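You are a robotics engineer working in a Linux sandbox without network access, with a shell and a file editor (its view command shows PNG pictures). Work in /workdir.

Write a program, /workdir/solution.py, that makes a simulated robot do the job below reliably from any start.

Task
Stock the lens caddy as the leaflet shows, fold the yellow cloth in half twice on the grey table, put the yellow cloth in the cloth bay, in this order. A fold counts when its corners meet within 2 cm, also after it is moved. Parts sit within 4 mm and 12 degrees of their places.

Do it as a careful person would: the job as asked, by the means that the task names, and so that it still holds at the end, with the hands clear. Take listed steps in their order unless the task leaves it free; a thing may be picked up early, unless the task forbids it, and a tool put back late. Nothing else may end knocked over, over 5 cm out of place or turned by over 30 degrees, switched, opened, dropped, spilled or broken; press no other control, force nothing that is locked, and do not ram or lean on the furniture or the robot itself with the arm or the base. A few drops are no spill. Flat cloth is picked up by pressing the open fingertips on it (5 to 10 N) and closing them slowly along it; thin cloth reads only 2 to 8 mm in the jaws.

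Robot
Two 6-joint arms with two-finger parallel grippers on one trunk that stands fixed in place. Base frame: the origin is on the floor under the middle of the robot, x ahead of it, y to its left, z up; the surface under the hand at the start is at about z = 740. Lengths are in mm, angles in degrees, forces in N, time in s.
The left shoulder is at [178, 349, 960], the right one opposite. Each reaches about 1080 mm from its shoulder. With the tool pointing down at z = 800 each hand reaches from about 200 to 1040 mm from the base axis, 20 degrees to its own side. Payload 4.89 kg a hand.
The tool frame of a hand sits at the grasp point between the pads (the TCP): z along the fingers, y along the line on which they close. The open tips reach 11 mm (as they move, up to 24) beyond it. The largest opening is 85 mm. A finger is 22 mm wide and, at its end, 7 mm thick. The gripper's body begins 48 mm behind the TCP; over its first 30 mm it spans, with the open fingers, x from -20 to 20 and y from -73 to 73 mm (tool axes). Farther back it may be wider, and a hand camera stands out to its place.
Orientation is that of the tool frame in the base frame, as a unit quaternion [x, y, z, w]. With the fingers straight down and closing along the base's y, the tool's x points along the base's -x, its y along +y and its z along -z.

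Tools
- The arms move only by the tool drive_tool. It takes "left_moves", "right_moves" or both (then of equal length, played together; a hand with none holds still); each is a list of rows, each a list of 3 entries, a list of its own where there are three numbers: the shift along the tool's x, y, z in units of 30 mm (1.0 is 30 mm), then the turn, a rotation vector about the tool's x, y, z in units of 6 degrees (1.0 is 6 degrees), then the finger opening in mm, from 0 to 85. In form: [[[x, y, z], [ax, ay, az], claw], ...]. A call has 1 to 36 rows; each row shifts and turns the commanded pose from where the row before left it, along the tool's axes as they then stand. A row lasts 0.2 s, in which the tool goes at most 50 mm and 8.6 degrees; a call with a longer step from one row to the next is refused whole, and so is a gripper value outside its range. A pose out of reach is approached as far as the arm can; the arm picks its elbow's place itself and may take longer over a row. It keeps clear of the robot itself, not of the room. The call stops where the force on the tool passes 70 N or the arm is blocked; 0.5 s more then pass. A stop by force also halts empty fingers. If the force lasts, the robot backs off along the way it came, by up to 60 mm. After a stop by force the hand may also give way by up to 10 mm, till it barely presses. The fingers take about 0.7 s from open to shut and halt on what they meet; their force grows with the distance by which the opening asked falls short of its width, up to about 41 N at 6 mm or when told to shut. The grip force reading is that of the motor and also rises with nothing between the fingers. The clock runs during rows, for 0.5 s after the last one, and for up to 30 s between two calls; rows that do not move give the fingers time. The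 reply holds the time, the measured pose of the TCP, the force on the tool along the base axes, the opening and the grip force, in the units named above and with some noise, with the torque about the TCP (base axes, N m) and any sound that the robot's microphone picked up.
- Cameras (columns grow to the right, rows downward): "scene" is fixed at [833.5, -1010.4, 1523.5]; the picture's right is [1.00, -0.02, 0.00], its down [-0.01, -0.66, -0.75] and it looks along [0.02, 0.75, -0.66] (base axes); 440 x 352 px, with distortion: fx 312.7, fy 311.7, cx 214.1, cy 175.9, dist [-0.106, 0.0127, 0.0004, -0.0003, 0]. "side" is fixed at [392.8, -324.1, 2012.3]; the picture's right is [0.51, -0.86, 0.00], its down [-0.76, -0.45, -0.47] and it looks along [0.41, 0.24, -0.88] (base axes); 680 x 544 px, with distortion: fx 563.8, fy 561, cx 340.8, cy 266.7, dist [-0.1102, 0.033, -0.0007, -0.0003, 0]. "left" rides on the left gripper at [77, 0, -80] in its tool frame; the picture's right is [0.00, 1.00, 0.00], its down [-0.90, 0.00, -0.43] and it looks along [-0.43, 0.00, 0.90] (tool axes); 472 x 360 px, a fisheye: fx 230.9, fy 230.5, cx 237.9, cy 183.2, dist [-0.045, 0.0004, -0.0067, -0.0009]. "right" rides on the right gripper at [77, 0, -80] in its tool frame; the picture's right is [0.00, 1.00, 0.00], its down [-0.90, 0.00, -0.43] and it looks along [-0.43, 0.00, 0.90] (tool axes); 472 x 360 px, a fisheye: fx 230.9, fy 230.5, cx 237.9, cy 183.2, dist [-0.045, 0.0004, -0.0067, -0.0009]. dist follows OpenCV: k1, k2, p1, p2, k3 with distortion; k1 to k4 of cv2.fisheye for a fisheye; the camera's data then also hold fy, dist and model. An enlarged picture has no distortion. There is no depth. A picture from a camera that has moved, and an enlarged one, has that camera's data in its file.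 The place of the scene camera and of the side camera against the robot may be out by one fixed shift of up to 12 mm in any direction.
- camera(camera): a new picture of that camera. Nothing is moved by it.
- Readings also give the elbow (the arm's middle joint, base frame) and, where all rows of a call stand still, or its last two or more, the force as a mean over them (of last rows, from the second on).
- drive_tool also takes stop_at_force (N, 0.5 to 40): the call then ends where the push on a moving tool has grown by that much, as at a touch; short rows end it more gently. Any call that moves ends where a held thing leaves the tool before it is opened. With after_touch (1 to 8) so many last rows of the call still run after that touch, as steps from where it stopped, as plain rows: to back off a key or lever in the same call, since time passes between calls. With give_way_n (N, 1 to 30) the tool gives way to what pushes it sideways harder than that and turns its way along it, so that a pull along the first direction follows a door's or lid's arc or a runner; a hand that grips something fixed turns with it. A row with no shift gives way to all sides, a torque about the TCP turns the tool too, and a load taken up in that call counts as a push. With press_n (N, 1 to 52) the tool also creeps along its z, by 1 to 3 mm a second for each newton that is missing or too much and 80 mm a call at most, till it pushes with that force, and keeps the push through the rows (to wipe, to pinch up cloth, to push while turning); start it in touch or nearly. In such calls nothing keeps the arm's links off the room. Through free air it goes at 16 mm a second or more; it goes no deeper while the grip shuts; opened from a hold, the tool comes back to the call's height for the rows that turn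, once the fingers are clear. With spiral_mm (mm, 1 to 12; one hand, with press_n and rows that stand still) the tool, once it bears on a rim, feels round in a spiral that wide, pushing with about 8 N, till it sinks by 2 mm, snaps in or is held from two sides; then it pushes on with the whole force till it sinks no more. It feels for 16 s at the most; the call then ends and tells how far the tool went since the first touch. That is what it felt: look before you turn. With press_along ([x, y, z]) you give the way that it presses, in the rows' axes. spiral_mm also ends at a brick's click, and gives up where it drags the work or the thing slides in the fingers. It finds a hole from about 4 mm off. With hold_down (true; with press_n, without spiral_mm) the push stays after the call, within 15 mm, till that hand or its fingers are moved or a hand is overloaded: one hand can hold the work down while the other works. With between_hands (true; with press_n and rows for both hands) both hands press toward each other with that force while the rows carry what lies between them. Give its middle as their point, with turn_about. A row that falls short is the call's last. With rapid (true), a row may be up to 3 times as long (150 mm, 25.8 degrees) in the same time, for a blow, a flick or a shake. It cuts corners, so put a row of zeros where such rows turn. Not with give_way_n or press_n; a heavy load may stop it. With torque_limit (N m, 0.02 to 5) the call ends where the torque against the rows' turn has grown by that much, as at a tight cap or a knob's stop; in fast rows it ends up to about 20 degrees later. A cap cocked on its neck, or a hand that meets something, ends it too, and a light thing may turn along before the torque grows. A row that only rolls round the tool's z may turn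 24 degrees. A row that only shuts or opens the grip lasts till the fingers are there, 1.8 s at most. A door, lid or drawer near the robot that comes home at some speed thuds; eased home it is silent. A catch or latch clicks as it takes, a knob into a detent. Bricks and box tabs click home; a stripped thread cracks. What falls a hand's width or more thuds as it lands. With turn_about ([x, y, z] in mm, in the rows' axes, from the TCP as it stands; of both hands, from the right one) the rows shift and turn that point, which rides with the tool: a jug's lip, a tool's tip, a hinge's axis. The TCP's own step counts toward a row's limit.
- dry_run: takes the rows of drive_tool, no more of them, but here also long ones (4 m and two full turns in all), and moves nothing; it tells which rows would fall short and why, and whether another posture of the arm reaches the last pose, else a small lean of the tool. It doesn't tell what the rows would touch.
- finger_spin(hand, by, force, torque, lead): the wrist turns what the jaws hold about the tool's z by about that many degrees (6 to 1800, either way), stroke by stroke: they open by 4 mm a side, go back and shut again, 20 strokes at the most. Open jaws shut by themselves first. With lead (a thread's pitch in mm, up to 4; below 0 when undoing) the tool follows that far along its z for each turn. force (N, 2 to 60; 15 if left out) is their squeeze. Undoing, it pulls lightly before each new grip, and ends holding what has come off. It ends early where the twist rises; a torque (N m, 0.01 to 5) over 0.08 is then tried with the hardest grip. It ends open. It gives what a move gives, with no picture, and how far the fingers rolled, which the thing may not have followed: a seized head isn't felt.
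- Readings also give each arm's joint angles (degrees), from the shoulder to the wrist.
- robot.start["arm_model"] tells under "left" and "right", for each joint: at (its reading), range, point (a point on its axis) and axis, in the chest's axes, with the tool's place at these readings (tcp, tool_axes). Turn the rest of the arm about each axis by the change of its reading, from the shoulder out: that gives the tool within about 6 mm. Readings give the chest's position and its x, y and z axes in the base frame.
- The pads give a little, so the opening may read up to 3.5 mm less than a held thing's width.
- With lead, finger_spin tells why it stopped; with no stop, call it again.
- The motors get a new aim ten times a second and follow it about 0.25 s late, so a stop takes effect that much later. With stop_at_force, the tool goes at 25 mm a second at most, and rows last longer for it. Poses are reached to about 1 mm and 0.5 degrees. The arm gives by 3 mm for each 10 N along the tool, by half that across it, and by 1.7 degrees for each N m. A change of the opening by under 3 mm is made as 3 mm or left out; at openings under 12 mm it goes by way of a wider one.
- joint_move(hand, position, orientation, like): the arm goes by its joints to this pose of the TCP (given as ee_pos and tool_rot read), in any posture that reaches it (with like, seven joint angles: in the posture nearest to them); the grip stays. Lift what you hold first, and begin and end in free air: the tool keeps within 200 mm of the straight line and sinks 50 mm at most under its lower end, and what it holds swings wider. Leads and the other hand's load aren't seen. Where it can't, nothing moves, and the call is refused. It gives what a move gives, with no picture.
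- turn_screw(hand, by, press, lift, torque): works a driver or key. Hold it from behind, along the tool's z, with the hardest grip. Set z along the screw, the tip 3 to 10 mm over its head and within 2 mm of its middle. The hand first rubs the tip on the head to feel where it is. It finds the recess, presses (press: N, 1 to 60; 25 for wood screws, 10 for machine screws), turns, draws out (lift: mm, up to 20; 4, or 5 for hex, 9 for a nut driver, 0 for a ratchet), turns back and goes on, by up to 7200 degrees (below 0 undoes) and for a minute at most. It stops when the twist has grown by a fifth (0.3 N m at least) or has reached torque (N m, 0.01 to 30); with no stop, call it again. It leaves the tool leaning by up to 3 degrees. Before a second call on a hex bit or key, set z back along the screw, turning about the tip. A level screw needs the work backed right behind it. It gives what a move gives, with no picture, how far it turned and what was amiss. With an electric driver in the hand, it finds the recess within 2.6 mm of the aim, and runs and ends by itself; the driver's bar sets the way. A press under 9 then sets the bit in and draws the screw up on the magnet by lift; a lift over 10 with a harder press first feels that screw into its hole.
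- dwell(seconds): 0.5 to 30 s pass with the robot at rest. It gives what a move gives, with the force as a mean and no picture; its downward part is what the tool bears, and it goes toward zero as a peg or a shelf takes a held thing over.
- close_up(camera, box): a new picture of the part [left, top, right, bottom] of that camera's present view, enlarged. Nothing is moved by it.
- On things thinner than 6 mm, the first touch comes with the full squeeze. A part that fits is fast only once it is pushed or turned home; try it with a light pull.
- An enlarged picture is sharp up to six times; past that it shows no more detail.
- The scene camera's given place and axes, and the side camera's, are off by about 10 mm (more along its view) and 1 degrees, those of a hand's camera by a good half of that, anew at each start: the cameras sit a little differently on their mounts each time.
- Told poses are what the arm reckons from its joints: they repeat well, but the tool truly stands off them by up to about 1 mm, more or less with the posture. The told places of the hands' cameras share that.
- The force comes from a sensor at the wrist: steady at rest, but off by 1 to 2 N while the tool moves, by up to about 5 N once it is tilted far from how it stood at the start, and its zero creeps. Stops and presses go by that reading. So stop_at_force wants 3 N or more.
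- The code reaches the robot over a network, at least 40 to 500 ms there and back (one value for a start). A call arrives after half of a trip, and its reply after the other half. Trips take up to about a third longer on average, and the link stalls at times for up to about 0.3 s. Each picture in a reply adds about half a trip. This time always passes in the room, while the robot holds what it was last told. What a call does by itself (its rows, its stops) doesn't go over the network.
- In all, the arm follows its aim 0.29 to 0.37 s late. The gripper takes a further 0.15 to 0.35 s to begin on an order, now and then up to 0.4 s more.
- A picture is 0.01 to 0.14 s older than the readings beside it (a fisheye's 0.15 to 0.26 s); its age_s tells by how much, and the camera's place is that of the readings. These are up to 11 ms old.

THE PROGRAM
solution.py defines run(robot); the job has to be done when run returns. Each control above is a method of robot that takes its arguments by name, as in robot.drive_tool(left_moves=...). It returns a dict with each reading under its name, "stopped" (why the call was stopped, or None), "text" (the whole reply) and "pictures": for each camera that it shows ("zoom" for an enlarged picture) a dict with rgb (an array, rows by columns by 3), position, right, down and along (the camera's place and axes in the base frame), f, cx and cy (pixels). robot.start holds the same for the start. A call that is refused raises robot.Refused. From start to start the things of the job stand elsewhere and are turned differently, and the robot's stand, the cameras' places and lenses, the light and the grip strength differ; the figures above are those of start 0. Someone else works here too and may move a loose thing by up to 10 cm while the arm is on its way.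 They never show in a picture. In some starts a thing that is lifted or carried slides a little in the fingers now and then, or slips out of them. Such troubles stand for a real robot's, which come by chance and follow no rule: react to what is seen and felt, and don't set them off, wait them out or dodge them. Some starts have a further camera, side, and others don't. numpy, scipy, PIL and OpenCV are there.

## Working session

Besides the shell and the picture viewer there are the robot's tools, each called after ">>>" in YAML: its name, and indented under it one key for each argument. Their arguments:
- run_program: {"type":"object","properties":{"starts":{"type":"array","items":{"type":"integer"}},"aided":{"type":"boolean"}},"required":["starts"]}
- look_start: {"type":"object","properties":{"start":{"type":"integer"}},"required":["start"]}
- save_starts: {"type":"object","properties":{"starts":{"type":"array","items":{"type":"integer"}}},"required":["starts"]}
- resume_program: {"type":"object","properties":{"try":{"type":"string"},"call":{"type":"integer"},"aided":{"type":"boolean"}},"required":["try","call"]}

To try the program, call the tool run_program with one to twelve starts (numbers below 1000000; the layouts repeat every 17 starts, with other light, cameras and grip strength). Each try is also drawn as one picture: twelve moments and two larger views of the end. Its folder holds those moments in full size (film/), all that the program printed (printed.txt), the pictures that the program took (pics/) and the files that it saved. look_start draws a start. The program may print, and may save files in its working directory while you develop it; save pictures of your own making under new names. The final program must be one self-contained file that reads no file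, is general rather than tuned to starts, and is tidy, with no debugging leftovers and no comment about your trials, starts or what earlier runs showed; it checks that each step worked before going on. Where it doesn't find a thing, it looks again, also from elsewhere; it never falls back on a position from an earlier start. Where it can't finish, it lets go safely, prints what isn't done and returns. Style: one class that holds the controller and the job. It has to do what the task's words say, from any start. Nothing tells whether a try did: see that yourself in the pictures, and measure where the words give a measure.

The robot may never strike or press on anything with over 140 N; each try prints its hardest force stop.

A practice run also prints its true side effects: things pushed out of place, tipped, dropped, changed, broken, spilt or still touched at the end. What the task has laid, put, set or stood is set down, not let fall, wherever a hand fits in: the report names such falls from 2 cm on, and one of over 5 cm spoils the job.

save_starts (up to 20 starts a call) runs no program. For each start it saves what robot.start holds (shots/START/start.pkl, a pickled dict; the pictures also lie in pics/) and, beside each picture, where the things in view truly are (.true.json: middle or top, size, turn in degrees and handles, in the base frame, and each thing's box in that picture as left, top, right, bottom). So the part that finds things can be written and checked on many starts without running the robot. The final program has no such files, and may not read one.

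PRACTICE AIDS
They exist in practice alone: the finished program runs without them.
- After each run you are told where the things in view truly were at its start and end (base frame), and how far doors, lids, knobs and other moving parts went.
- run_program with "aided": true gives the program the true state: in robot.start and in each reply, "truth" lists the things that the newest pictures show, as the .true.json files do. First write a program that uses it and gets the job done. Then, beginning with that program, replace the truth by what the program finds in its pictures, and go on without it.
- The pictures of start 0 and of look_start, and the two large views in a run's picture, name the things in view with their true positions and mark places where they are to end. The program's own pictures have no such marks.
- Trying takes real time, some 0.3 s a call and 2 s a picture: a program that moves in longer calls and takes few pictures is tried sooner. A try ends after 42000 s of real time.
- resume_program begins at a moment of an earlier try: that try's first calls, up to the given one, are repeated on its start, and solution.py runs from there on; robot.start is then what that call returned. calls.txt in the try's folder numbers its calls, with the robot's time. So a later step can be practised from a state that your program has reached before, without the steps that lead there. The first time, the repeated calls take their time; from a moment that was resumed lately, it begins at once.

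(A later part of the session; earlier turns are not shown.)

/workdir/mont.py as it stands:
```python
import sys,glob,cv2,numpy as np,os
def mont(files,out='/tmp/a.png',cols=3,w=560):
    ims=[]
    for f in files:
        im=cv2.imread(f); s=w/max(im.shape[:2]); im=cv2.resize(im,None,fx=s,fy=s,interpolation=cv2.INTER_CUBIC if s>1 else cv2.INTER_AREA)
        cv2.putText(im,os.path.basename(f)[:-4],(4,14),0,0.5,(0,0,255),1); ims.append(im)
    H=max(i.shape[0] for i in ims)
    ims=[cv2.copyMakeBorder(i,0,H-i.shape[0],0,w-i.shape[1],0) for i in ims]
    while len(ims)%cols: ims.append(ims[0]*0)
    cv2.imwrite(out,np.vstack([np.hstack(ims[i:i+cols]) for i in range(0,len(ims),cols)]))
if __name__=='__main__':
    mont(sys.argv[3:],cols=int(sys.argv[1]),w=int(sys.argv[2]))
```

```bash
cd /workdir && for s in 34 35 36 37 39 40 42 43 45 46 47 49; do echo "== $s"; grep -E "STOCKED|UNFINISHED|CRASH|Error|PAIRS|misfit|END|LOST|again|OTHER|stop " runs/042_start$s/log.txt | grep -v "stop touch\|stop the push\|stop contact" | cut -c1-130 | awk '{$1="";$3="";print}' | grep -v " stop " | head -30; done
```

```text
== 34
 167.9  LOST spare lens 46.00 [679.4,310.9,885.3,2.2,-0.2,0.1]
 171.9  n005 again spare lens
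 335.8  LOST wipes tin 25.90 [851.9,450.0,910.9,11.9,-0.1,0.4]
 339.7  n031 again wipes tin
 386.7  n038 again wipes tin
 545.5  n058 again wipes tin
 721.4  n081 again wipes tin
 773.6  n088 again wipes tin
 827.9  n096 again wipes tin
 1099.0  STOCKED 6 1099.00
 1631.4  UNFINISHED the cloth could not be laid flat
== 35
 481.0  STOCKED 7 481.00
 720.3  PAIRS fold1 ab 3 cd 5 | ad 251 bc 251 | ac 251 bd 251
 720.3  misfit [128.3,260.2] 4.44 0.51
 733.0  OTHER IN THE WAY right [503.2,-114.5,805.5,-2.6,15.9,0.1] [430.0,-480.0,1080.0,0.0,0.0,0.0] [584.9,-117.7,806.7
 761.4  PAIRS fold2 ab 3 cd 5 | ad 251 bc 251 | ac 251 bd 251
 965.4  UNFINISHED the cloth could not be laid flat
== 36
 266.7  n025 again air blower
 321.3  OTHER IN THE WAY left [466.1,-368.3,933.5,-54.0,24.5,0.0] [451.2,-404.1,935.3,6.0,25.0,-0.0] [430.3,-481.4,1076
 325.1  OTHER IN THE WAY left [466.2,-368.2,933.4,-54.0,24.5,0.0] [451.2,-404.1,935.3,6.0,25.0,-0.0] [430.5,-480.3,1080
 328.4  OTHER IN THE WAY left [466.2,-368.2,933.4,-54.0,24.5,0.0] [451.2,-404.1,935.3,6.0,25.0,-0.0] [429.6,-479.4,1080
 331.6  OTHER IN THE WAY left [466.2,-368.2,933.4,-54.0,24.5,0.0] [451.2,-404.1,935.3,6.0,25.0,-0.0] [430.4,-480.6,1079
 334.9  UNFINISHED the arms are in each other's way
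== 37
 331.0  n044 again air blower
 478.9  n071 again air blower
 674.0  n102 again air blower
 847.1  n135 again wipes tin
 965.9  n158 again wipes tin
 1092.5  n181 again wipes tin
 1393.5  STOCKED 6 1393.50
 1724.2  PAIRS fold1 ab 22 cd 9 | ad 253 bc 249 | ac 262 bd 240
 1724.2  misfit [127.6,269.0] 4.46 0.52
 1790.7  PAIRS fold2 ab 47 cd 36 | ad 16 bc 20 | ac 26 bd 56
 1790.7  misfit [141.1,156.4] 11.07 0.30
 1903.0  UNFINISHED the cloth could not be laid flat
== 39
 416.4  STOCKED 7 416.40
 886.0  PAIRS fold1 ab 250 cd 248 | ad 13 bc 7 | ac 257 bd 241
 886.0  misfit [121.0,260.1] 3.56 0.48
 948.0  PAIRS fold2 ab 8 cd 15 | ad 13 bc 4 | ac 7 bd 15
 948.0  misfit [124.6,130.7] 3.56 0.25
 991.8  PAIRS stowed ab 13 cd 11 | ad 12 bc 13 | ac 18 bd 13
 1015.4  PAIRS stowed ab 17 cd 32 | ad 11 bc 18 | ac 36 bd 14
 1035.5  PAIRS snug ab 22 cd 31 | ad 13 bc 15 | ac 36 bd 20
 1035.5  END
== 40
 440.7  STOCKED 7 440.70
 752.9  PAIRS fold1 ab 254 cd 246 | ad 11 bc 5 | ac 256 bd 244
 752.9  misfit [130.2,259.9] 3.01 0.52
 828.0  PAIRS fold2 ab 3 cd 9 | ad 13 bc 5 | ac 9 bd 10
 828.0  misfit [129.7,131.0] 1.84 0.26
 861.9  OTHER IN THE WAY left [430.3,480.4,1079.7,0.1,0.1,-0.1] [820.8,85.8,1030.4,0.0,0.0,-0.0] [801.7,109.3,883.1,5.4
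 867.5  OTHER IN THE WAY left [430.4,480.4,1079.7,0.1,0.1,-0.1] [820.8,85.8,1030.4,0.0,0.0,-0.0] [800.5,108.3,893.7,5.4
 872.3  OTHER IN THE WAY left [430.4,480.4,1079.7,0.1,0.1,-0.1] [820.8,85.8,1030.4,0.0,0.0,-0.0] [799.4,107.8,905.8,5.4
 877.1  OTHER IN THE WAY left [430.3,480.4,1079.7,0.1,0.1,-0.1] [820.8,85.8,1030.4,0.0,0.0,-0.0] [798.2,106.8,916.9,5.4
 885.6  UNFINISHED the arms are in each other's way
== 42
 476.1  STOCKED 7 476.10
 762.3  PAIRS fold1 ab 255 cd 241 | ad 21 bc 7 | ac 252 bd 245
 762.3  misfit [128.3,260.9] 6.10 0.50
 832.0  PAIRS fold2 ab 17 cd 24 | ad 24 bc 30 | ac 42 bd 23
 832.0  misfit [134.8,143.9] 6.37 0.28
 878.2  PAIRS stowed ab 15 cd 48 | ad 20 bc 55 | ac 68 bd 10
 902.1  PAIRS stowed ab 21 cd 52 | ad 21 bc 55 | ac 73 bd 13
 925.7  PAIRS snug ab 26 cd 51 | ad 21 bc 50 | ac 72 bd 16
 925.7  END
== 43
 511.2  STOCKED 7 511.20
 896.9  PAIRS fold1 ab 5 cd 15 | ad 256 bc 250 | ac 254 bd 252
 896.9  misfit [128.4,256.3] 1.77 0.52
 968.1  PAIRS fold2 ab 5 cd 6 | ad 8 bc 7 | ac 8 bd 8
 968.1  misfit [128.6,134.0] 5.53 0.25
 1022.4  PAIRS stowed ab 5 cd 2 | ad 6 bc 7 | ac 4 bd 8
 1049.4  PAIRS stowed ab 3 cd 2 | ad 23 bc 24 | ac 25 bd 22
 1074.9  PAIRS snug ab 5 cd 3 | ad 25 bc 28 | ac 28 bd 25
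 1074.9  END
== 45
 472.5  STOCKED 7 472.50
 884.0  PAIRS fold1 ab 13 cd 3 | ad 242 bc 253 | ac 243 bd 252
 884.0  misfit [127.3,258.8] 2.82 0.51
 956.5  PAIRS fold2 ab 21 cd 3 | ad 11 bc 13 | ac 11 bd 15
 956.5  misfit [130.2,137.7] 3.86 0.27
 1005.1  PAIRS stowed ab 18 cd 26 | ad 22 bc 6 | ac 16 bd 29
 1031.1  PAIRS stowed ab 15 cd 30 | ad 39 bc 19 | ac 22 bd 44
 1055.1  PAIRS snug ab 15 cd 28 | ad 39 bc 19 | ac 22 bd 42
 1055.1  END
== 46
 208.2  n025 again wipes tin
 244.8  n031 again wipes tin
 281.0  n037 again wipes tin
 317.6  n043 again wipes tin
 353.9  n049 again wipes tin
 389.9  n055 again wipes tin
 618.5  n102 again inspection torch
 679.9  STOCKED 6 679.90
 1174.1  UNFINISHED the cloth could not be laid flat
== 47
 130.2  n006 again spare lens
 258.3  n032 again air blower
 347.0  LOST air blower 33.30 [809.3,21.1,778.3,-19.2,11.9,0.3]
 351.1  n044 again air blower
 404.0  n054 again air blower
 464.3  n064 again air blower
 524.4  n074 again air blower
 584.6  n084 again air blower
 860.3  STOCKED 6 860.30
 1355.1  UNFINISHED the cloth could not be laid flat
== 49
 463.2  STOCKED 7 463.20
 1009.9  PAIRS fold1 ab 21 cd 5 | ad 254 bc 247 | ac 259 bd 242
 1009.9  misfit [130.4,262.4] 2.62 0.53
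 1080.4  PAIRS fold2 ab 13 cd 6 | ad 2 bc 14 | ac 5 bd 15
 1080.4  misfit [128.4,130.2] 1.61 0.26
 1116.6  OTHER IN THE WAY left [430.4,479.7,1079.7,-0.1,-0.2,-0.1] [829.2,22.1,1028.3,0.0,8.8,-4.7] [856.6,23.1,883.9,-1
 1122.7  OTHER IN THE WAY left [430.3,479.7,1079.7,-0.1,-0.2,-0.1] [829.2,22.1,1028.3,0.0,8.8,-4.7] [855.4,22.6,895.1,-1
 1128.7  OTHER IN THE WAY left [430.3,479.7,1079.7,-0.1,-0.2,-0.1] [829.2,22.1,1028.3,0.0,8.8,-4.7] [854.5,21.6,906.1,-1
 1134.9  OTHER IN THE WAY left [430.3,479.7,1079.7,-0.1,-0.2,-0.1] [829.2,22.1,1028.3,0.0,8.8,-4.7] [852.6,21.2,917.7,-1
 1144.4  UNFINISHED the arms are in each other's way
```

```bash
cd /workdir && awk '$2>320 && $2<890' runs/042_start34/log.txt | grep -i "tin" | cut -c7-220 | head -60
```

```text
 323.0 c149 n030 fit wipes tin 0.62 0.86 [851.6,449.8,740.0]
 330.0 c151  grip wipes tin 30.80 21.00 [-0.7, -1.0, -0.1]
 335.8 c154  LOST wipes tin 25.90 [851.9,450.0,910.9,11.9,-0.1,0.4]
 339.7 c157 n031 again wipes tin
 370.1 c173  spot wipes tin [(0.35, [926.0, 461.0, 740.0]), (0.25, [992.0, 305.0, 740.0]), (0.23, [589.0, 233.0, 740.0])]
 373.9 c175 n034 fit wipes tin 0.43 0.57 [927.4,462.7,740.0]
 376.7 c177 n035 fit wipes tin 0.45 0.55 [927.6,462.4,740.0]
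 380.9 c179 n036 fit wipes tin 0.52 0.45 [938.4,470.4,740.0]
 386.7 c181 n037 fit wipes tin 0.37 0.54 [930.0,469.3,740.0]
 386.7 c182 n038 again wipes tin
 418.7 c198  spot wipes tin [(0.33, [926.0, 460.0, 740.0]), (0.24, [992.0, 305.0, 740.0]), (0.23, [589.0, 231.0, 740.0])]
 422.4 c200 n041 fit wipes tin 0.45 0.55 [927.7,462.0,740.0]
 426.7 c202 n042 fit wipes tin 0.51 0.45 [938.2,470.2,740.0]
 432.6 c204 n043 fit wipes tin 0.35 0.54 [929.6,469.3,740.0]
 436.5 c206 n044 fit wipes tin 0.23 0.24 [996.7,314.1,740.0]
 440.9 c208 n045 fit wipes tin 0.21 0.19 [1002.7,296.5,740.0]
 446.6 c210 n046 fit wipes tin 0.17 0.19 [985.1,298.5,740.0]
 451.2 c212 n047 fit wipes tin 0.11 0.07 [600.5,238.6,740.0]
 455.4 c214 n048 fit wipes tin 0.15 0.24 [598.0,223.8,740.0]
 461.2 c216 n049 fit wipes tin 0.09 0.10 [599.9,218.0,740.0]
 465.0 c218 n050 fit wipes tin 0.10 0.10 [601.8,93.6,740.0]
 469.2 c220 n051 fit wipes tin 0.14 0.17 [593.7,110.8,740.0]
 474.8 c222 n052 fit wipes tin 0.11 0.07 [581.2,98.7,740.0]
 474.8 c222  fallen? wipes tin 0.40 [930.0,460.0,740.0] [0.0,0.0,1.0]
 496.3 c228 n053 fallen wipes tin 0.39 [935.1,463.9,794.7] [-0.0,-0.0,-1.0]
 496.3 c228 n054 fallen wipes tin 0.39 [935.1,463.9,794.7] [-0.0,-0.0,-1.0]
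 496.3 c228 n055 fallen wipes tin 0.39 [935.1,463.9,794.7] [-0.0,-0.0,-1.0]
 496.3 c228  fallen plan wipes tin 6.04 [927.0,460.9,765.7,20.3,40.0,0.0] 53.00
 516.0 c231  grip wipes tin 30.80 21.00 [1.2, -3.1, 0.5]
 522.5 c235 n056 held wipes tin 0.80 0.97 [2.7,-0.0,5.0] 0 30.80
 530.8 c237 n057 held wipes tin 0.77 0.92 [-0.9,0.0,-0.0] 0 30.40
 540.6 c239  set down wipes tin [888.0,436.0,754.2] 90.25 [879.5,458.8,764.2,-69.5,-49.6,-0.1]
 545.5 c242 n058 again wipes tin
 578.0 c258  spot wipes tin [(0.25, [992.0, 305.0, 740.0]), (0.25, [869.0, 445.0, 740.0]), (0.23, [589.0, 222.0, 740.0])]
 582.4 c260 n061 fit wipes tin 0.23 0.25 [997.6,314.1,740.0]
 586.8 c262 n062 fit wipes tin 0.21 0.18 [1002.1,296.0,740.0]
 592.6 c264 n063 fit wipes tin 0.18 0.19 [985.3,298.6,740.0]
 597.1 c266 n064 fit wipes tin 0.26 0.29 [868.4,447.9,740.0]
 601.3 c268 n065 fit wipes tin 0.23 0.24 [870.4,437.2,740.0]
 607.0 c270 n066 fit wipes tin 0.21 0.21 [882.5,453.9,740.0]
 611.4 c272 n067 fit wipes tin 0.11 0.07 [601.3,228.0,740.0]
 615.6 c274 n068 fit wipes tin 0.15 0.22 [597.7,221.1,740.0]
 621.3 c276 n069 fit wipes tin 0.12 0.11 [600.3,211.2,740.0]
 625.7 c278 n070 fit wipes tin 0.11 0.08 [600.9,258.7,740.0]
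 629.8 c280 n071 fit wipes tin 0.15 0.21 [599.2,266.7,740.0]
 635.6 c282 n072 fit wipes tin 0.12 0.14 [603.1,249.0,740.0]
 635.6 c282  fallen? wipes tin 0.31 [1006.0,308.0,796.0] [0.0,0.0,-1.0]
 656.1 c288 n073 fallen wipes tin 0.00 [959.4,284.0,775.5] [0.9,0.5,0.0]
 656.1 c288 n074 fallen wipes tin 0.00 [959.4,284.0,775.5] [0.9,0.5,0.0]
 656.1 c288 n075 fallen wipes tin 0.00 [959.4,284.0,775.5] [0.9,0.5,0.0]
 656.1 c288  fallen? wipes tin 0.30 [870.0,478.6,755.5] [0.5,-0.9,0.0]
 673.6 c294 n076 fallen wipes tin 0.26 [868.1,489.2,757.0] [0.4,-0.9,-0.1]
 673.6 c294 n077 fallen wipes tin 0.26 [868.1,489.2,757.0] [0.4,-0.9,-0.1]
 673.6 c294 n078 fallen wipes tin 0.26 [868.1,489.2,757.0] [0.4,-0.9,-0.1]
 673.6 c294  fallen plan wipes tin 5.65 [886.2,442.3,765.6,111.1,40.0,0.0] 53.00
 695.3 c297  grip wipes tin 29.20 21.00 [0.9, -2.3, 0.0]
 701.0 c301 n079 held wipes tin 0.66 1.00 [2.1,-0.0,4.2] 6 29.20
 706.6 c303 n080 held wipes tin 0.89 1.00 [-2.4,0.0,2.9] 0 29.20
 716.7 c305  set down wipes tin [888.2,436.2,736.0] 0.10 [886.2,446.8,791.5,100.2,-47.2,-0.1]
 721.4 c308 n081 again wipes tin
```

```bash
cd /workdir && for s in 37 46; do echo == $s; grep -i "tin" runs/042_start$s/log.txt | cut -c7-200 | head -34; done; cat src/40_shapes.py; sed -n 80,241p src/20_camera.py
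```

```text
== 37
  69.0 c41  spot wipes tin [(0.23, [542.0, -56.0, 740.0]), (0.22, [542.0, 231.0, 740.0]), (0.22, [542.0, -130.0, 740.0])]
  77.0 c43 n001 fit wipes tin 0.12 0.17 [541.4,-55.4,740.0]
  80.4 c45 n002 fit wipes tin 0.13 0.25 [540.8,-43.5,740.0]
  85.4 c47 n003 fit wipes tin 0.19 0.19 [536.3,-61.0,740.0]
  89.5 c49 n004 fit wipes tin 0.13 0.26 [537.2,222.8,740.0]
  92.9 c51 n005 fit wipes tin 0.15 0.24 [549.8,237.1,740.0]
  97.9 c53 n006 fit wipes tin 0.14 0.17 [553.5,230.6,740.0]
 101.5 c55 n007 fit wipes tin 0.13 0.22 [543.1,-124.2,740.0]
 104.9 c57 n008 fit wipes tin 0.13 0.26 [539.6,-118.8,740.0]
 109.9 c59 n009 fit wipes tin 0.22 0.22 [538.2,-118.5,740.0]
 113.3 c61 n010 fit wipes tin 0.13 0.19 [544.1,-164.5,740.0]
 116.7 c63 n011 fit wipes tin 0.13 0.22 [539.3,-185.2,740.0]
 121.7 c65 n012 fit wipes tin 0.20 0.20 [539.3,-185.8,740.0]
 121.7 c65  fallen? wipes tin 0.27 [538.0,232.0,796.0] [0.0,0.0,-1.0]
 140.6 c71 n013 fallen wipes tin 0.05 [585.3,212.7,772.5] [-1.0,0.0,-0.2]
 140.6 c71 n014 fallen wipes tin 0.05 [585.3,212.7,772.5] [-1.0,0.0,-0.2]
 140.6 c71 n015 fallen wipes tin 0.05 [585.3,212.7,772.5] [-1.0,0.0,-0.2]
 140.6 c71  fallen? wipes tin 0.25 [538.0,-56.0,796.0] [0.0,0.0,-1.0]
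 158.2 c77 n016 fallen wipes tin 0.04 [537.2,-12.7,735.9] [0.0,-1.0,-0.0]
 158.2 c77 n017 fallen wipes tin 0.04 [537.2,-12.7,735.9] [0.0,-1.0,-0.0]
 158.2 c77 n018 fallen wipes tin 0.04 [537.2,-12.7,735.9] [0.0,-1.0,-0.0]
 158.2 c77  fallen? wipes tin 0.25 [538.0,-128.0,796.0] [0.0,0.0,-1.0]
 176.5 c83 n019 fallen wipes tin 0.04 [537.4,-83.4,735.2] [-0.0,-1.0,0.0]
 176.5 c83 n020 fallen wipes tin 0.04 [537.4,-83.4,735.2] [-0.0,-1.0,0.0]
 176.5 c83 n021 fallen wipes tin 0.04 [537.4,-83.4,735.2] [-0.0,-1.0,0.0]
 356.3 c171  spot wipes tin [(0.24, [542.0, -46.0, 740.0]), (0.23, [867.0, 464.0, 740.0]), (0.23, [542.0, -19.0, 740.0])]
 360.7 c173 n047 fit wipes tin 0.12 0.20 [541.3,-55.9,740.0]
 364.1 c175 n048 fit wipes tin 0.14 0.24 [540.6,-35.7,740.0]
 369.1 c177 n049 fit wipes tin 0.20 0.22 [536.0,-52.0,740.0]
 373.7 c179 n050 fit wipes tin 0.21 0.24 [865.7,474.2,740.0]
 377.1 c181 n051 fit wipes tin 0.21 0.32 [879.3,461.0,740.0]
 382.1 c183 n052 fit wipes tin 0.16 0.21 [860.9,454.7,740.0]
 386.7 c185 n053 fit wipes tin 0.13 0.21 [540.8,-28.3,740.0]
 390.1 c187 n054 fit wipes tin 0.12 0.28 [541.3,-32.4,740.0]
== 46
  70.2 c43  spot wipes tin [(0.49, [817.0, 256.0, 740.0]), (0.29, [569.0, 0.0, 740.0]), (0.22, [538.0, -91.0, 740.0])]
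 198.9 c113 n022 fit wipes tin 0.58 0.95 [817.4,259.8,740.0]
 198.9 c114  plan wipes tin 9.00 [817.4,259.8,797.0,-62.0,0.0,0.0] 49.00
 203.3 c116 n023 fit wipes tin 0.46 0.92 [816.5,259.5,740.0]
 206.8 c118 n024 fit wipes tin 0.24 0.91 [816.9,259.2,740.0]
 208.2 c120 n025 again wipes tin
 231.3 c136  spot wipes tin [(0.47, [816.0, 256.0, 740.0]), (0.22, [538.0, -393.0, 740.0]), (0.21, [538.0, -90.0, 740.0])]
 234.6 c138 n028 fit wipes tin 0.56 0.93 [817.2,259.7,740.0]
 234.6 c139  plan wipes tin 9.00 [817.2,259.7,797.0,-62.0,0.0,0.0] 49.00
 239.6 c141 n029 fit wipes tin 0.47 0.56 [818.1,254.5,740.0]
 243.5 c143 n030 fit wipes tin 0.30 0.53 [818.6,253.4,740.0]
 244.8 c145 n031 again wipes tin
 267.8 c161  spot wipes tin [(0.49, [816.0, 256.0, 740.0]), (0.21, [538.0, -83.0, 740.0]), (0.21, [767.0, 302.0, 740.0])]
 271.0 c163 n034 fit wipes tin 0.55 0.92 [817.1,259.5,740.0]
 271.0 c164  plan wipes tin 9.00 [817.1,259.5,797.0,-62.0,0.0,0.0] 49.00
 276.0 c166 n035 fit wipes tin 0.47 0.56 [818.3,254.7,740.0]
 279.7 c168 n036 fit wipes tin 0.22 0.30 [825.0,246.4,740.0]
 281.0 c170 n037 again wipes tin
 304.0 c186  spot wipes tin [(0.48, [816.0, 256.0, 740.0]), (0.22, [538.0, -87.0, 740.0]), (0.2, [538.0, -316.0, 740.0])]
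 307.5 c188 n040 fit wipes tin 0.56 0.93 [817.1,259.8,740.0]
 307.5 c189  plan wipes tin 9.00 [817.1,259.8,797.0,-62.0,0.0,0.0] 49.00
 312.5 c191 n041 fit wipes tin 0.47 0.56 [818.3,255.1,740.0]
 316.3 c193 n042 fit wipes tin 0.31 0.39 [819.8,248.6,740.0]
 317.6 c195 n043 again wipes tin
 340.6 c211  spot wipes tin [(0.48, [817.0, 256.0, 740.0]), (0.2, [538.0, -101.0, 740.0]), (0.2, [538.0, -391.0, 740.0])]
 343.9 c213 n046 fit wipes tin 0.59 0.92 [817.2,259.8,740.0]
 343.9 c214  plan wipes tin 9.00 [817.2,259.8,797.0,-62.0,0.0,0.0] 49.00
 348.9 c216 n047 fit wipes tin 0.46 0.56 [818.2,254.8,740.0]
 352.6 c218 n048 fit wipes tin 0.22 0.91 [816.9,259.1,740.0]
 353.9 c220 n049 again wipes tin
 376.9 c236  spot wipes tin [(0.48, [816.0, 256.0, 740.0]), (0.21, [538.0, -88.0, 740.0]), (0.2, [538.0, -391.0, 740.0])]
 380.1 c238 n052 fit wipes tin 0.58 0.93 [817.6,259.8,740.0]
 380.1 c239  plan wipes tin 9.00 [817.6,259.8,797.0,-62.0,0.0,0.0] 49.00
 385.1 c241 n053 fit wipes tin 0.46 0.89 [816.7,259.4,740.0]
    # ---------------------------------------------------------- seeing the parts

    @staticmethod
    def height(name):
        return max(point[0] for point in PARTS[name]["profile"])

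    @staticmethod
    def tilt(body):
        return np.degrees(np.arccos(np.clip(body[1].apply(UP)[2], -1, 1)))

    def part_shape(self, name):
        """The function that gives a part's visible edges and colour patches in a picture."""
        profile = PARTS[name]["profile"]
        heights = np.array([0.0] + [point[0] for point in profile] + [profile[-1][0]])
        radii = np.array([0.0] + [point[1] for point in profile] + [0.0])
        colours = [profile[0][2]] + [point[2] for point in profile]
        slopes = self.unit(np.stack([np.diff(radii), np.diff(heights)], -1))
        angle = np.linspace(0, 2 * np.pi, 36, endpoint=False)
        ring = np.stack([np.cos(angle), np.sin(angle), 0 * angle], -1)
        section = np.stack([np.where(radii > 0, radii, -2), heights + 1], -1)
        solid = cv2.fillPoly(np.zeros((1000, 300), np.uint8), [(10 * section).astype(np.int32)], 1)
        solid = cv2.erode(solid, np.ones((7, 7), np.uint8))

        def shape(picture, body):
            eye = body[1].inv().apply(picture["eye"] - body[0])

            def visible(points):
                rays = points[:, None] + np.arange(2, 80, 2.0)[:, None] * self.unit(eye - points)[:, None]
                cuts = np.stack([np.hypot(rays[..., 0], rays[..., 1]), rays[..., 2] + 1], -1)
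                columns, rows = np.moveaxis(np.clip(10 * cuts, 0, [299, 999]).astype(int), -1, 0)
                return ~solid[rows, columns].any(1) & (points[:, 2] > foam)

            square = np.array([np.sum((dz * ring - dr * UP) * self.unit(eye - radii[k] * ring - heights[k] * UP), -1)
                               for k, (dr, dz) in enumerate(slopes)])
            facing = square > 0
            sunk = self.caddy is not None and max(self.ground(body[0]), body[0][2]) < TABLE_Z + 2 * CADDY_FLOOR
            foam = FOAM_TOP - CADDY_FLOOR + 1 if sunk and self.ground(body[0]) > TABLE_Z and self.tilt(body) < 15 else -1
            points, tangents, patches = [], [], {}
            for k, (dr, dz) in enumerate(slopes):
                if k:
                    marked = colours[k] != colours[k - 1]
                    rim = (facing[k] != facing[k - 1]) | (facing[k] & marked)
                    rim &= np.arange(len(ring)) % (1 if radii[k] > 10 else 2) == 0
                    points.append(radii[k] * ring[rim] + heights[k] * UP)
                    tangents.append(np.cross(UP, ring[rim]))
                length = np.hypot(radii[k + 1] - radii[k], heights[k + 1] - heights[k])
                steps = (np.arange(int(length / 3)) + 0.5)[:, None] * length / max(int(length / 3), 1)
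                graze = (radii[k] + dr / max(dz, 1e-6) * (eye[2] - heights[k])) / np.hypot(*eye[:2])
                for sign in (-1, 1) if abs(graze) < 1 else ():
                    out = self.turn(sign * np.degrees(np.arccos(graze))).apply(self.unit(eye * [1, 1, 0]))
                    points.append((radii[k] + steps * dr) * out + (heights[k] + steps * dz) * UP)
                    tangents.append(np.tile(dr * out + dz * UP, (len(steps), 1)))
                front = ring[square[k] > max(0.25, 0.7 * square[k].max())][1::3]
                for step in steps[1:-1:2, 0] if radii[k] > 7 else ():
                    patch = (radii[k] + step * dr) * front + (heights[k] + step * dz) * UP
                    patches.setdefault(colours[k], []).extend(patch[visible(patch)])
            points, tangents = np.concatenate(points), np.concatenate(tangents)
            shown = visible(points)
            patches = {colour: np.array(patch) for colour, patch in patches.items() if len(patch) > 3}
            return points[shown], tangents[shown], patches

        return shape

        picture["tone"] = cv2.GaussianBlur(rgb, (0, 0), 0.7) / self.grey[hand].astype(np.float32)
        picture["hsv"] = cv2.cvtColor(picture["tone"], cv2.COLOR_RGB2HSV)
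        return picture

    def coloured(self, picture, colour):
        """Which pixels show this colour; a speck is a small patch of greys that stands out."""
        hue, saturation, value = np.moveaxis(picture["hsv"], -1, 0)
        if colour in COLOURS:
            first, last, pale, dark = COLOURS[colour]
            return ((hue - first) % 360 < last - first) & (saturation > pale) & (value > dark)
        if colour == "black":
            return value < 0.47
        if colour == "dusky":
            return (value < 0.34) | self.coloured(picture, "violet")
        if colour == "brown":
            return (value < 0.85) & (saturation < 0.55)
        if colour in ("white", "steel"):
            return (saturation < 0.25) & (value > (0.55 if colour == "white" else 0.25))
        if colour == "speck":
            spread = ndimage.maximum_filter(value, 11) - ndimage.minimum_filter(value, 11)
            return (spread > 0.16) & (ndimage.maximum_filter(saturation, 7) < 0.25)
        return value > -1

    @staticmethod
    def plane(low, high, pitch, z):
        """A level grid of points, indexed by x and then by y."""
        x, y = np.meshgrid(np.arange(low[0], high[0], pitch), np.arange(low[1], high[1], pitch), indexing="ij")
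        return np.stack([x, y, np.full(x.shape, float(z))], -1)

    def share(self, pictures, images, grid):
        """The mean of an image per picture over the pictures that show each grid point, and their count."""
        total, count = np.zeros(grid.shape[:-1]), np.zeros(grid.shape[:-1])
        for picture, image in zip(pictures, images):
            pixels = self.project(picture, grid)
            shown = self.sample(picture["open"], pixels) > 0.99
            total += shown * self.sample(image, pixels)
            count += shown
        return total / np.maximum(count, 1), count

    def viewpoint(self, hand, point, distance, yaw, lean=0.0):
        """The pose at which the camera sees the point from that far, clear of the fingers, or None.

        With no lean the fingers point straight down. The hand leans out as far as reach and wall demand.
        """
        point = np.asarray(point, float)
        yaw = self.wrap(yaw, self.bearing(hand, point))
        out = self.turn(-yaw).apply(self.unit((point - self.shoulder[hand]) * [1, 1, 0]))
        for more in range(0, 55, 5):
            pose = np.array([0, 0, 0, yaw, lean + more * out[0], more * out[1]], float)
            pose[:3] = point - self.attitude(pose).apply(distance * SIGHT + CAMERA_PLACE)
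            if self.fits(hand, pose, 10) and self.corners(pose, 85.0)[:, 2].min() > TABLE_Z + 115:
                return pose
        return None

    # ---------------------------------------------------- fitting known shapes

    def drawn(self, picture, body, points, tangents):
        """Pixels and pixel normals of a body's edge points, and the pixels per mm at each."""
        places = body[0] + body[1].apply(points)
        pixels = self.project(picture, places)
        along = self.unit(self.project(picture, places + 0.5 * body[1].apply(tangents)) - pixels)
        normals = np.stack([along[:, 1], -along[:, 0]], -1)
        across = self.unit(np.cross(body[1].apply(tangents), places - picture["eye"]))
        scale = np.abs(np.sum((self.project(picture, places + across) - pixels) * normals, -1))
        return pixels, normals, np.maximum(scale, 0.1)

    def edge_strength(self, picture, pixels, normals, blur):
        """How clearly, from 0 to 1, the picture has an edge across each normal."""
        key = ("tensor", round(blur, 1))
        if key not in picture:
            smooth = cv2.GaussianBlur(np.log(picture["tone"] + 0.12), (0, 0), max(0.6, 0.6 * blur))
            dy, dx = np.gradient(smooth, axis=(0, 1))
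            tensor = np.stack([(dx * dx).sum(-1), (dx * dy).sum(-1), (dy * dy).sum(-1)], -1)
            picture[key] = cv2.GaussianBlur(tensor, (0, 0), max(0.5, 0.5 * blur)) * (1.5 + blur) ** 2
        xx, xy, yy = np.moveaxis(self.sample(picture[key], pixels), -1, 0)
        across = xx * normals[..., 0] ** 2 + 2 * xy * normals[..., 0] * normals[..., 1] + yy * normals[..., 1] ** 2
        step = np.sqrt(np.maximum(across, 0)) - np.sqrt(np.maximum(xx + yy - across, 0))
        return np.maximum(step, 0) / (np.abs(step) + 0.12)

    def sweep(self, picture, shape, body, shifts, pitch):
        """How well the shape fits the picture at each of these shifts from the body's place."""
        points, tangents, patches = shape(picture, body)
        _, normals, scale = self.drawn(picture, body, points, tangents)
        pixels = self.project(picture, body[0] + shifts[:, None] + body[1].apply(points))
        shown = self.sample(picture["open"], pixels) > 0.99
        strength = self.edge_strength(picture, pixels, normals, 0.5 * pitch * np.median(scale))
        score = np.where(shown, strength, 0.15).mean(1)
        right = []
        for colour, places in patches.items():
            pixels = self.project(picture, body[0] + shifts[:, None] + body[1].apply(places))
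            shown = self.sample(picture["open"], pixels) > 0.99
            right.append(np.where(shown, self.sample(self.coloured(picture, colour), pixels), 0.5).mean(1))
        return score * np.mean(right, 0) ** 2 if right else score

    def search(self, picture, shape, body, span, pitch):
        """The best fit of the shape within span of the body's place, and its score."""
        shifts = self.plane((-span, -span), (span + 0.1, span + 0.1), pitch, 0).reshape(-1, 3)
        scores = self.sweep(picture, shape, body, shifts, pitch)
        return (body[0] + shifts[scores.argmax()], body[1]), scores.max()

    def match(self, picture, shape, body, reach):
        """Pairs the shape's edge points with the nearest clear edges within reach mm of them."""
        points, tangents, _ = shape(picture, body)
        pixels, normals, scale = self.drawn(picture, body, points, tangents)
        offsets = np.linspace(-1, 1, 41) * (reach * scale[:, None] + 1.5)
        line = pixels[:, None] + offsets[..., None] * normals[:, None]
        aside = normals[:, None, ::-1] * [1, -1]
        strip = sum(self.sample(picture["tone"], line + k * aside) for k in (-1.5, 0, 1.5)) / 3
        slope = np.linalg.norm(ndimage.gaussian_filter1d(strip, 1.5, axis=1, order=1), axis=-1)
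        slope /= (strip.mean((1, 2))[:, None] + 0.12) * np.diff(offsets)[:, :1]
        peak = (slope > np.roll(slope, 1, 1)) & (slope >= np.roll(slope, -1, 1))
        peak[:, [0, -1]] = False
        best = (slope * peak * np.exp(-np.linspace(-1.3, 1.3, 41) ** 2)).argmax(1)
        index = np.arange(len(points))
        shown = self.sample(picture["open"], line).min(1) > 0.99
        found = shown & peak[index, best] & (slope[index, best] > 0.03)
        return dict(picture=picture, points=points[found], pixels=line[index, best][found],
                    normals=normals[found] / scale[found, None], shown=shown.sum())

    def solve(self, matches, body, slack, axes=Rotation.identity()):
        """Moves the body, by about slack along and about the axes, onto its matched edges.

        With twelve slacks the camera's mount is fitted too. Returns the body and how
        much of its visible outline lies on edges.
        """
        slack = np.asarray(slack, float)
        free = slack > 0
        hand = matches[0]["picture"]["hand"]

        def unpack(values):
            change = np.zeros(len(slack))
            change[free] = values * slack[free]
            swing = Rotation.from_rotvec(axes.apply(change[3:6]), degrees=True)
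            return (body[0] + axes.apply(change[:3]), swing * body[1]), change[6:]

        def misses(values):
            moved, mount = unpack(values)
            out = []
            for pair in matches:
                picture = self.mounted(pair["picture"], mount) if len(mount) else pair["picture"]
                pixels = self.project(picture, moved[0] + moved[1].apply(pair["points"]).reshape(-1, 3))
                out.append(np.sum((pixels - pair["pixels"]) * pair["normals"], -1))
            return np.concatenate(out + [0.3 * values])

        if sum(len(pair["points"]) for pair in matches) < 12:
            return body, 0.0
        rough = least_squares(misses, np.zeros(free.sum()), loss="soft_l1", f_scale=0.3)
        fine = least_squares(misses, rough.x, loss="cauchy", f_scale=0.3)
        moved, mount = unpack(fine.x)
        if len(mount):
            self.mount[hand] = mount
        pixel = np.concatenate([np.linalg.norm(pair["normals"], axis=-1) for pair in matches])
        close = np.sum(np.abs(fine.fun[:-free.sum()]) < np.maximum(0.7, pixel))
        return moved, close / sum(pair["shown"] for pair in matches)

    def align(self, picture, shape, body, slack, reaches=(2.5, 1.2), axes=Rotation.identity()):
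        """Fits the shape to the picture's edges from close by."""
        quality = 0.0
        for reach in reaches:
            body, quality = self.solve([self.match(picture, shape, body, reach)], body, slack, axes)
        return body, quality
```

```bash
cd /workdir && ls runs/042_start37/pics | head -40 | tr '\n' ' '; python3 mont.py 4 470 $(ls runs/042_start37/pics/*_left.png | sed -n 1,12p)
```

```text
000_left.json 000_left.png 000_right.json 000_right.png 000_scene.json 000_scene.png 000_side.json 000_side.png 002_right.json 002_right.png 005_right.json 005_right.png 009_left.json 009_left.png 011_left.json 011_left.png 014_left.json 014_left.png 016_left.json 016_left.png 019_left.json 019_left.png 021_left.json 021_left.png 024_left.json 024_left.png 026_left.json 026_left.png 029_left.json 029_left.png 031_left.json 031_left.png 034_zoom.json 034_zoom.png 036_zoom.json 036_zoom.png 039_zoom.json 039_zoom.png 041_zoom.json 041_zoom.png 
```

View /tmp/a.png

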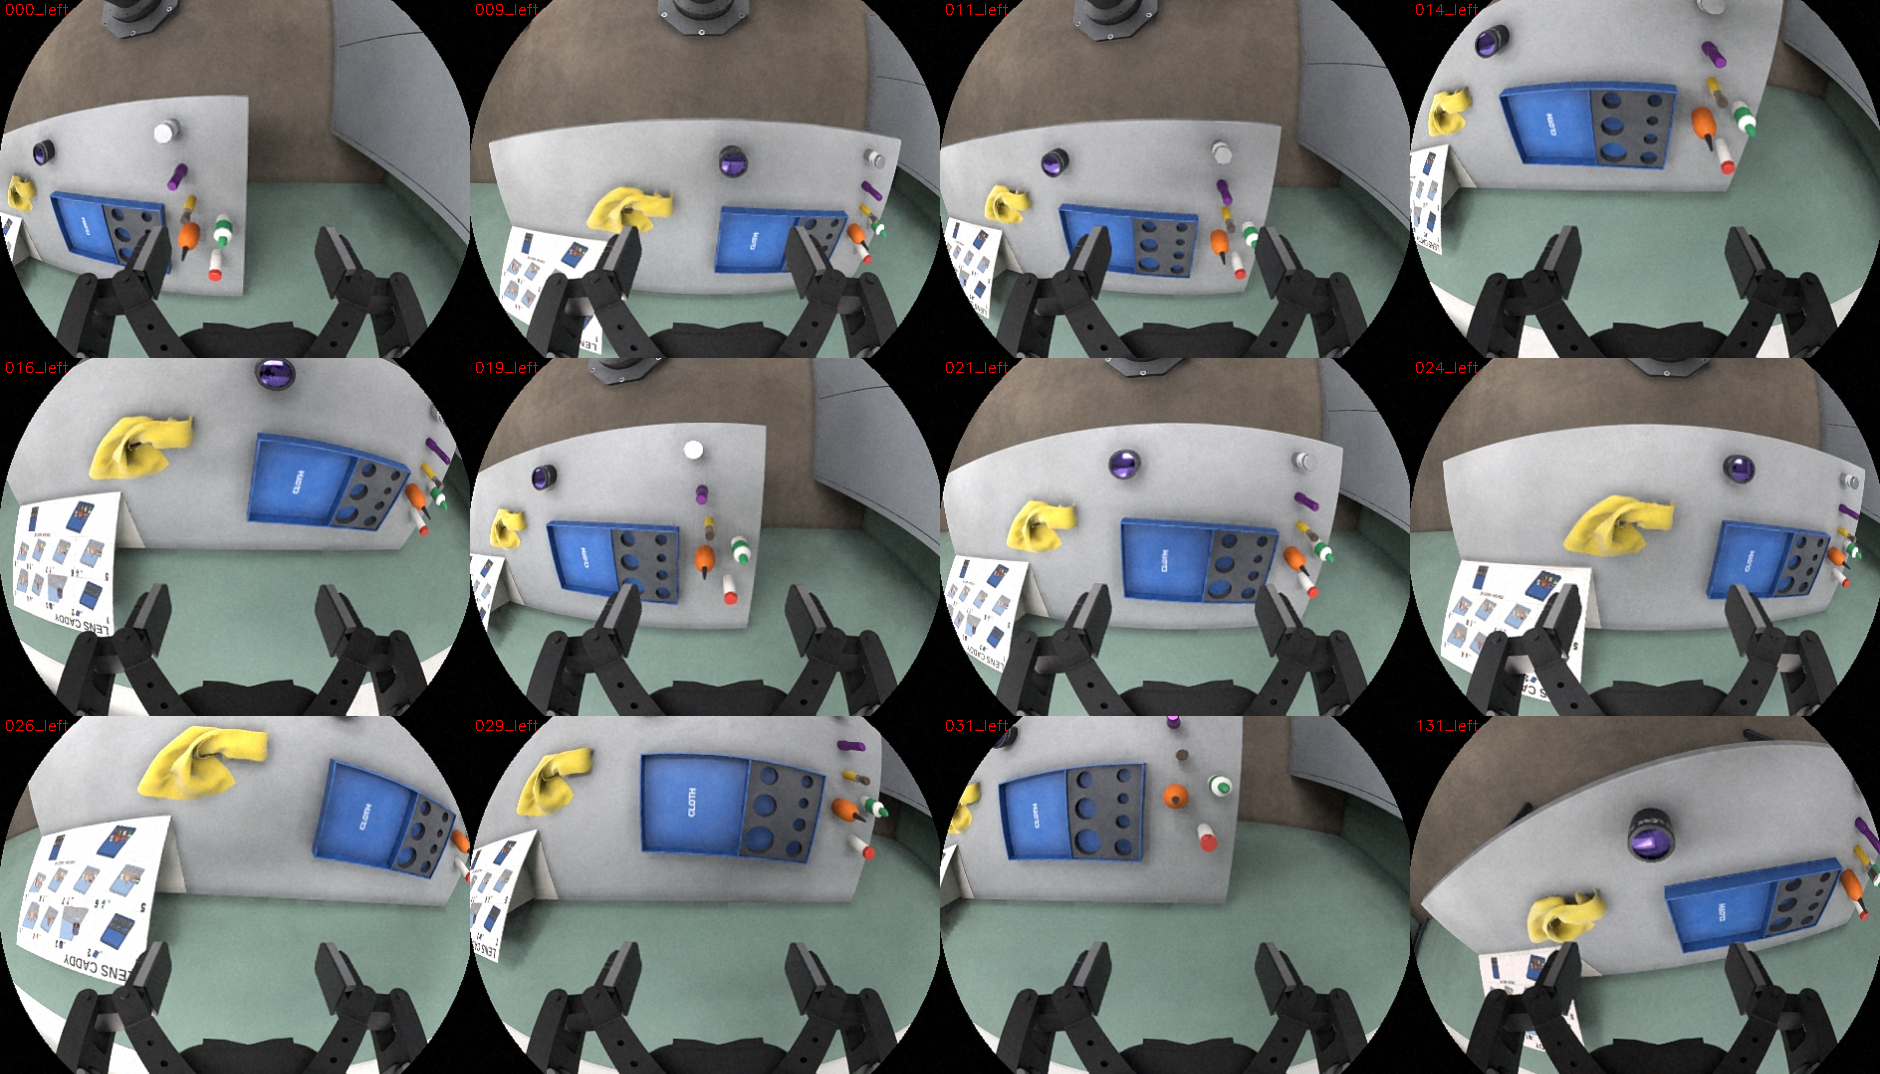

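```bash
cd /workdir && awk '$2>720 && $2<890' runs/042_start34/log.txt | grep -i "tin" | cut -c7-220 | head -30; cd runs; python3 ../mont.py 6 310 042_start34/n03[4-7]* 042_start34/n05[3-5]* 042_start34/n08[4-7]* 042_start46/n02[2-4]* 042_start46/n02[89]* 042_start46/n03[06]*
```

```text
 721.4 c308 n081 again wipes tin
 754.5 c324  spot wipes tin [(0.36, [883.0, 438.0, 740.0]), (0.25, [992.0, 305.0, 740.0]), (0.24, [589.0, 257.0, 740.0])]
 758.4 c326 n084 fit wipes tin 0.43 0.55 [881.1,439.2,740.0]
 762.5 c328 n085 fit wipes tin 0.46 0.56 [885.3,433.6,740.0]
 766.8 c330 n086 fit wipes tin 0.44 0.56 [881.1,439.4,740.0]
 766.8 c331  plan wipes tin 9.00 [881.1,439.4,797.0,10.7,0.0,0.0] 49.00
 771.7 c333 n087 fit wipes tin 0.50 0.53 [884.3,439.9,740.0]
 773.6 c335 n088 again wipes tin
 804.1 c351  spot wipes tin [(0.34, [883.0, 438.0, 740.0]), (0.24, [992.0, 305.0, 740.0]), (0.23, [589.0, 255.0, 740.0])]
 808.2 c353 n091 fit wipes tin 0.43 0.55 [880.9,439.4,740.0]
 812.4 c355 n092 fit wipes tin 0.46 0.56 [885.2,433.5,740.0]
 816.5 c357 n093 fit wipes tin 0.45 0.56 [881.1,439.3,740.0]
 816.5 c358  plan wipes tin 9.00 [881.1,439.3,797.0,10.7,0.0,0.0] 49.00
 821.5 c360 n094 fit wipes tin 0.49 0.56 [884.1,440.0,740.0]
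 825.8 c362 n095 fit wipes tin 0.44 0.47 [883.0,439.4,740.0]
 827.9 c364 n096 again wipes tin
 858.7 c380  spot wipes tin [(0.34, [882.0, 438.0, 740.0]), (0.24, [992.0, 305.0, 740.0]), (0.23, [589.0, 257.0, 740.0])]
 862.8 c382 n099 fit wipes tin 0.43 0.57 [880.8,439.3,740.0]
 865.6 c384 n100 fit wipes tin 0.45 0.55 [881.1,439.3,740.0]
 869.8 c386 n101 fit wipes tin 0.47 0.53 [885.1,433.6,740.0]
 875.5 c388 n102 fit wipes tin 0.41 0.55 [883.3,446.1,740.0]
 875.5 c389  plan wipes tin 9.00 [883.3,446.1,797.0,11.2,0.0,0.0] 49.00
 881.6 c391 n103 fit wipes tin 0.50 0.58 [884.3,440.4,740.0]
 886.2 c393 n104 fit wipes tin 0.44 0.49 [882.9,440.2,740.0]
```

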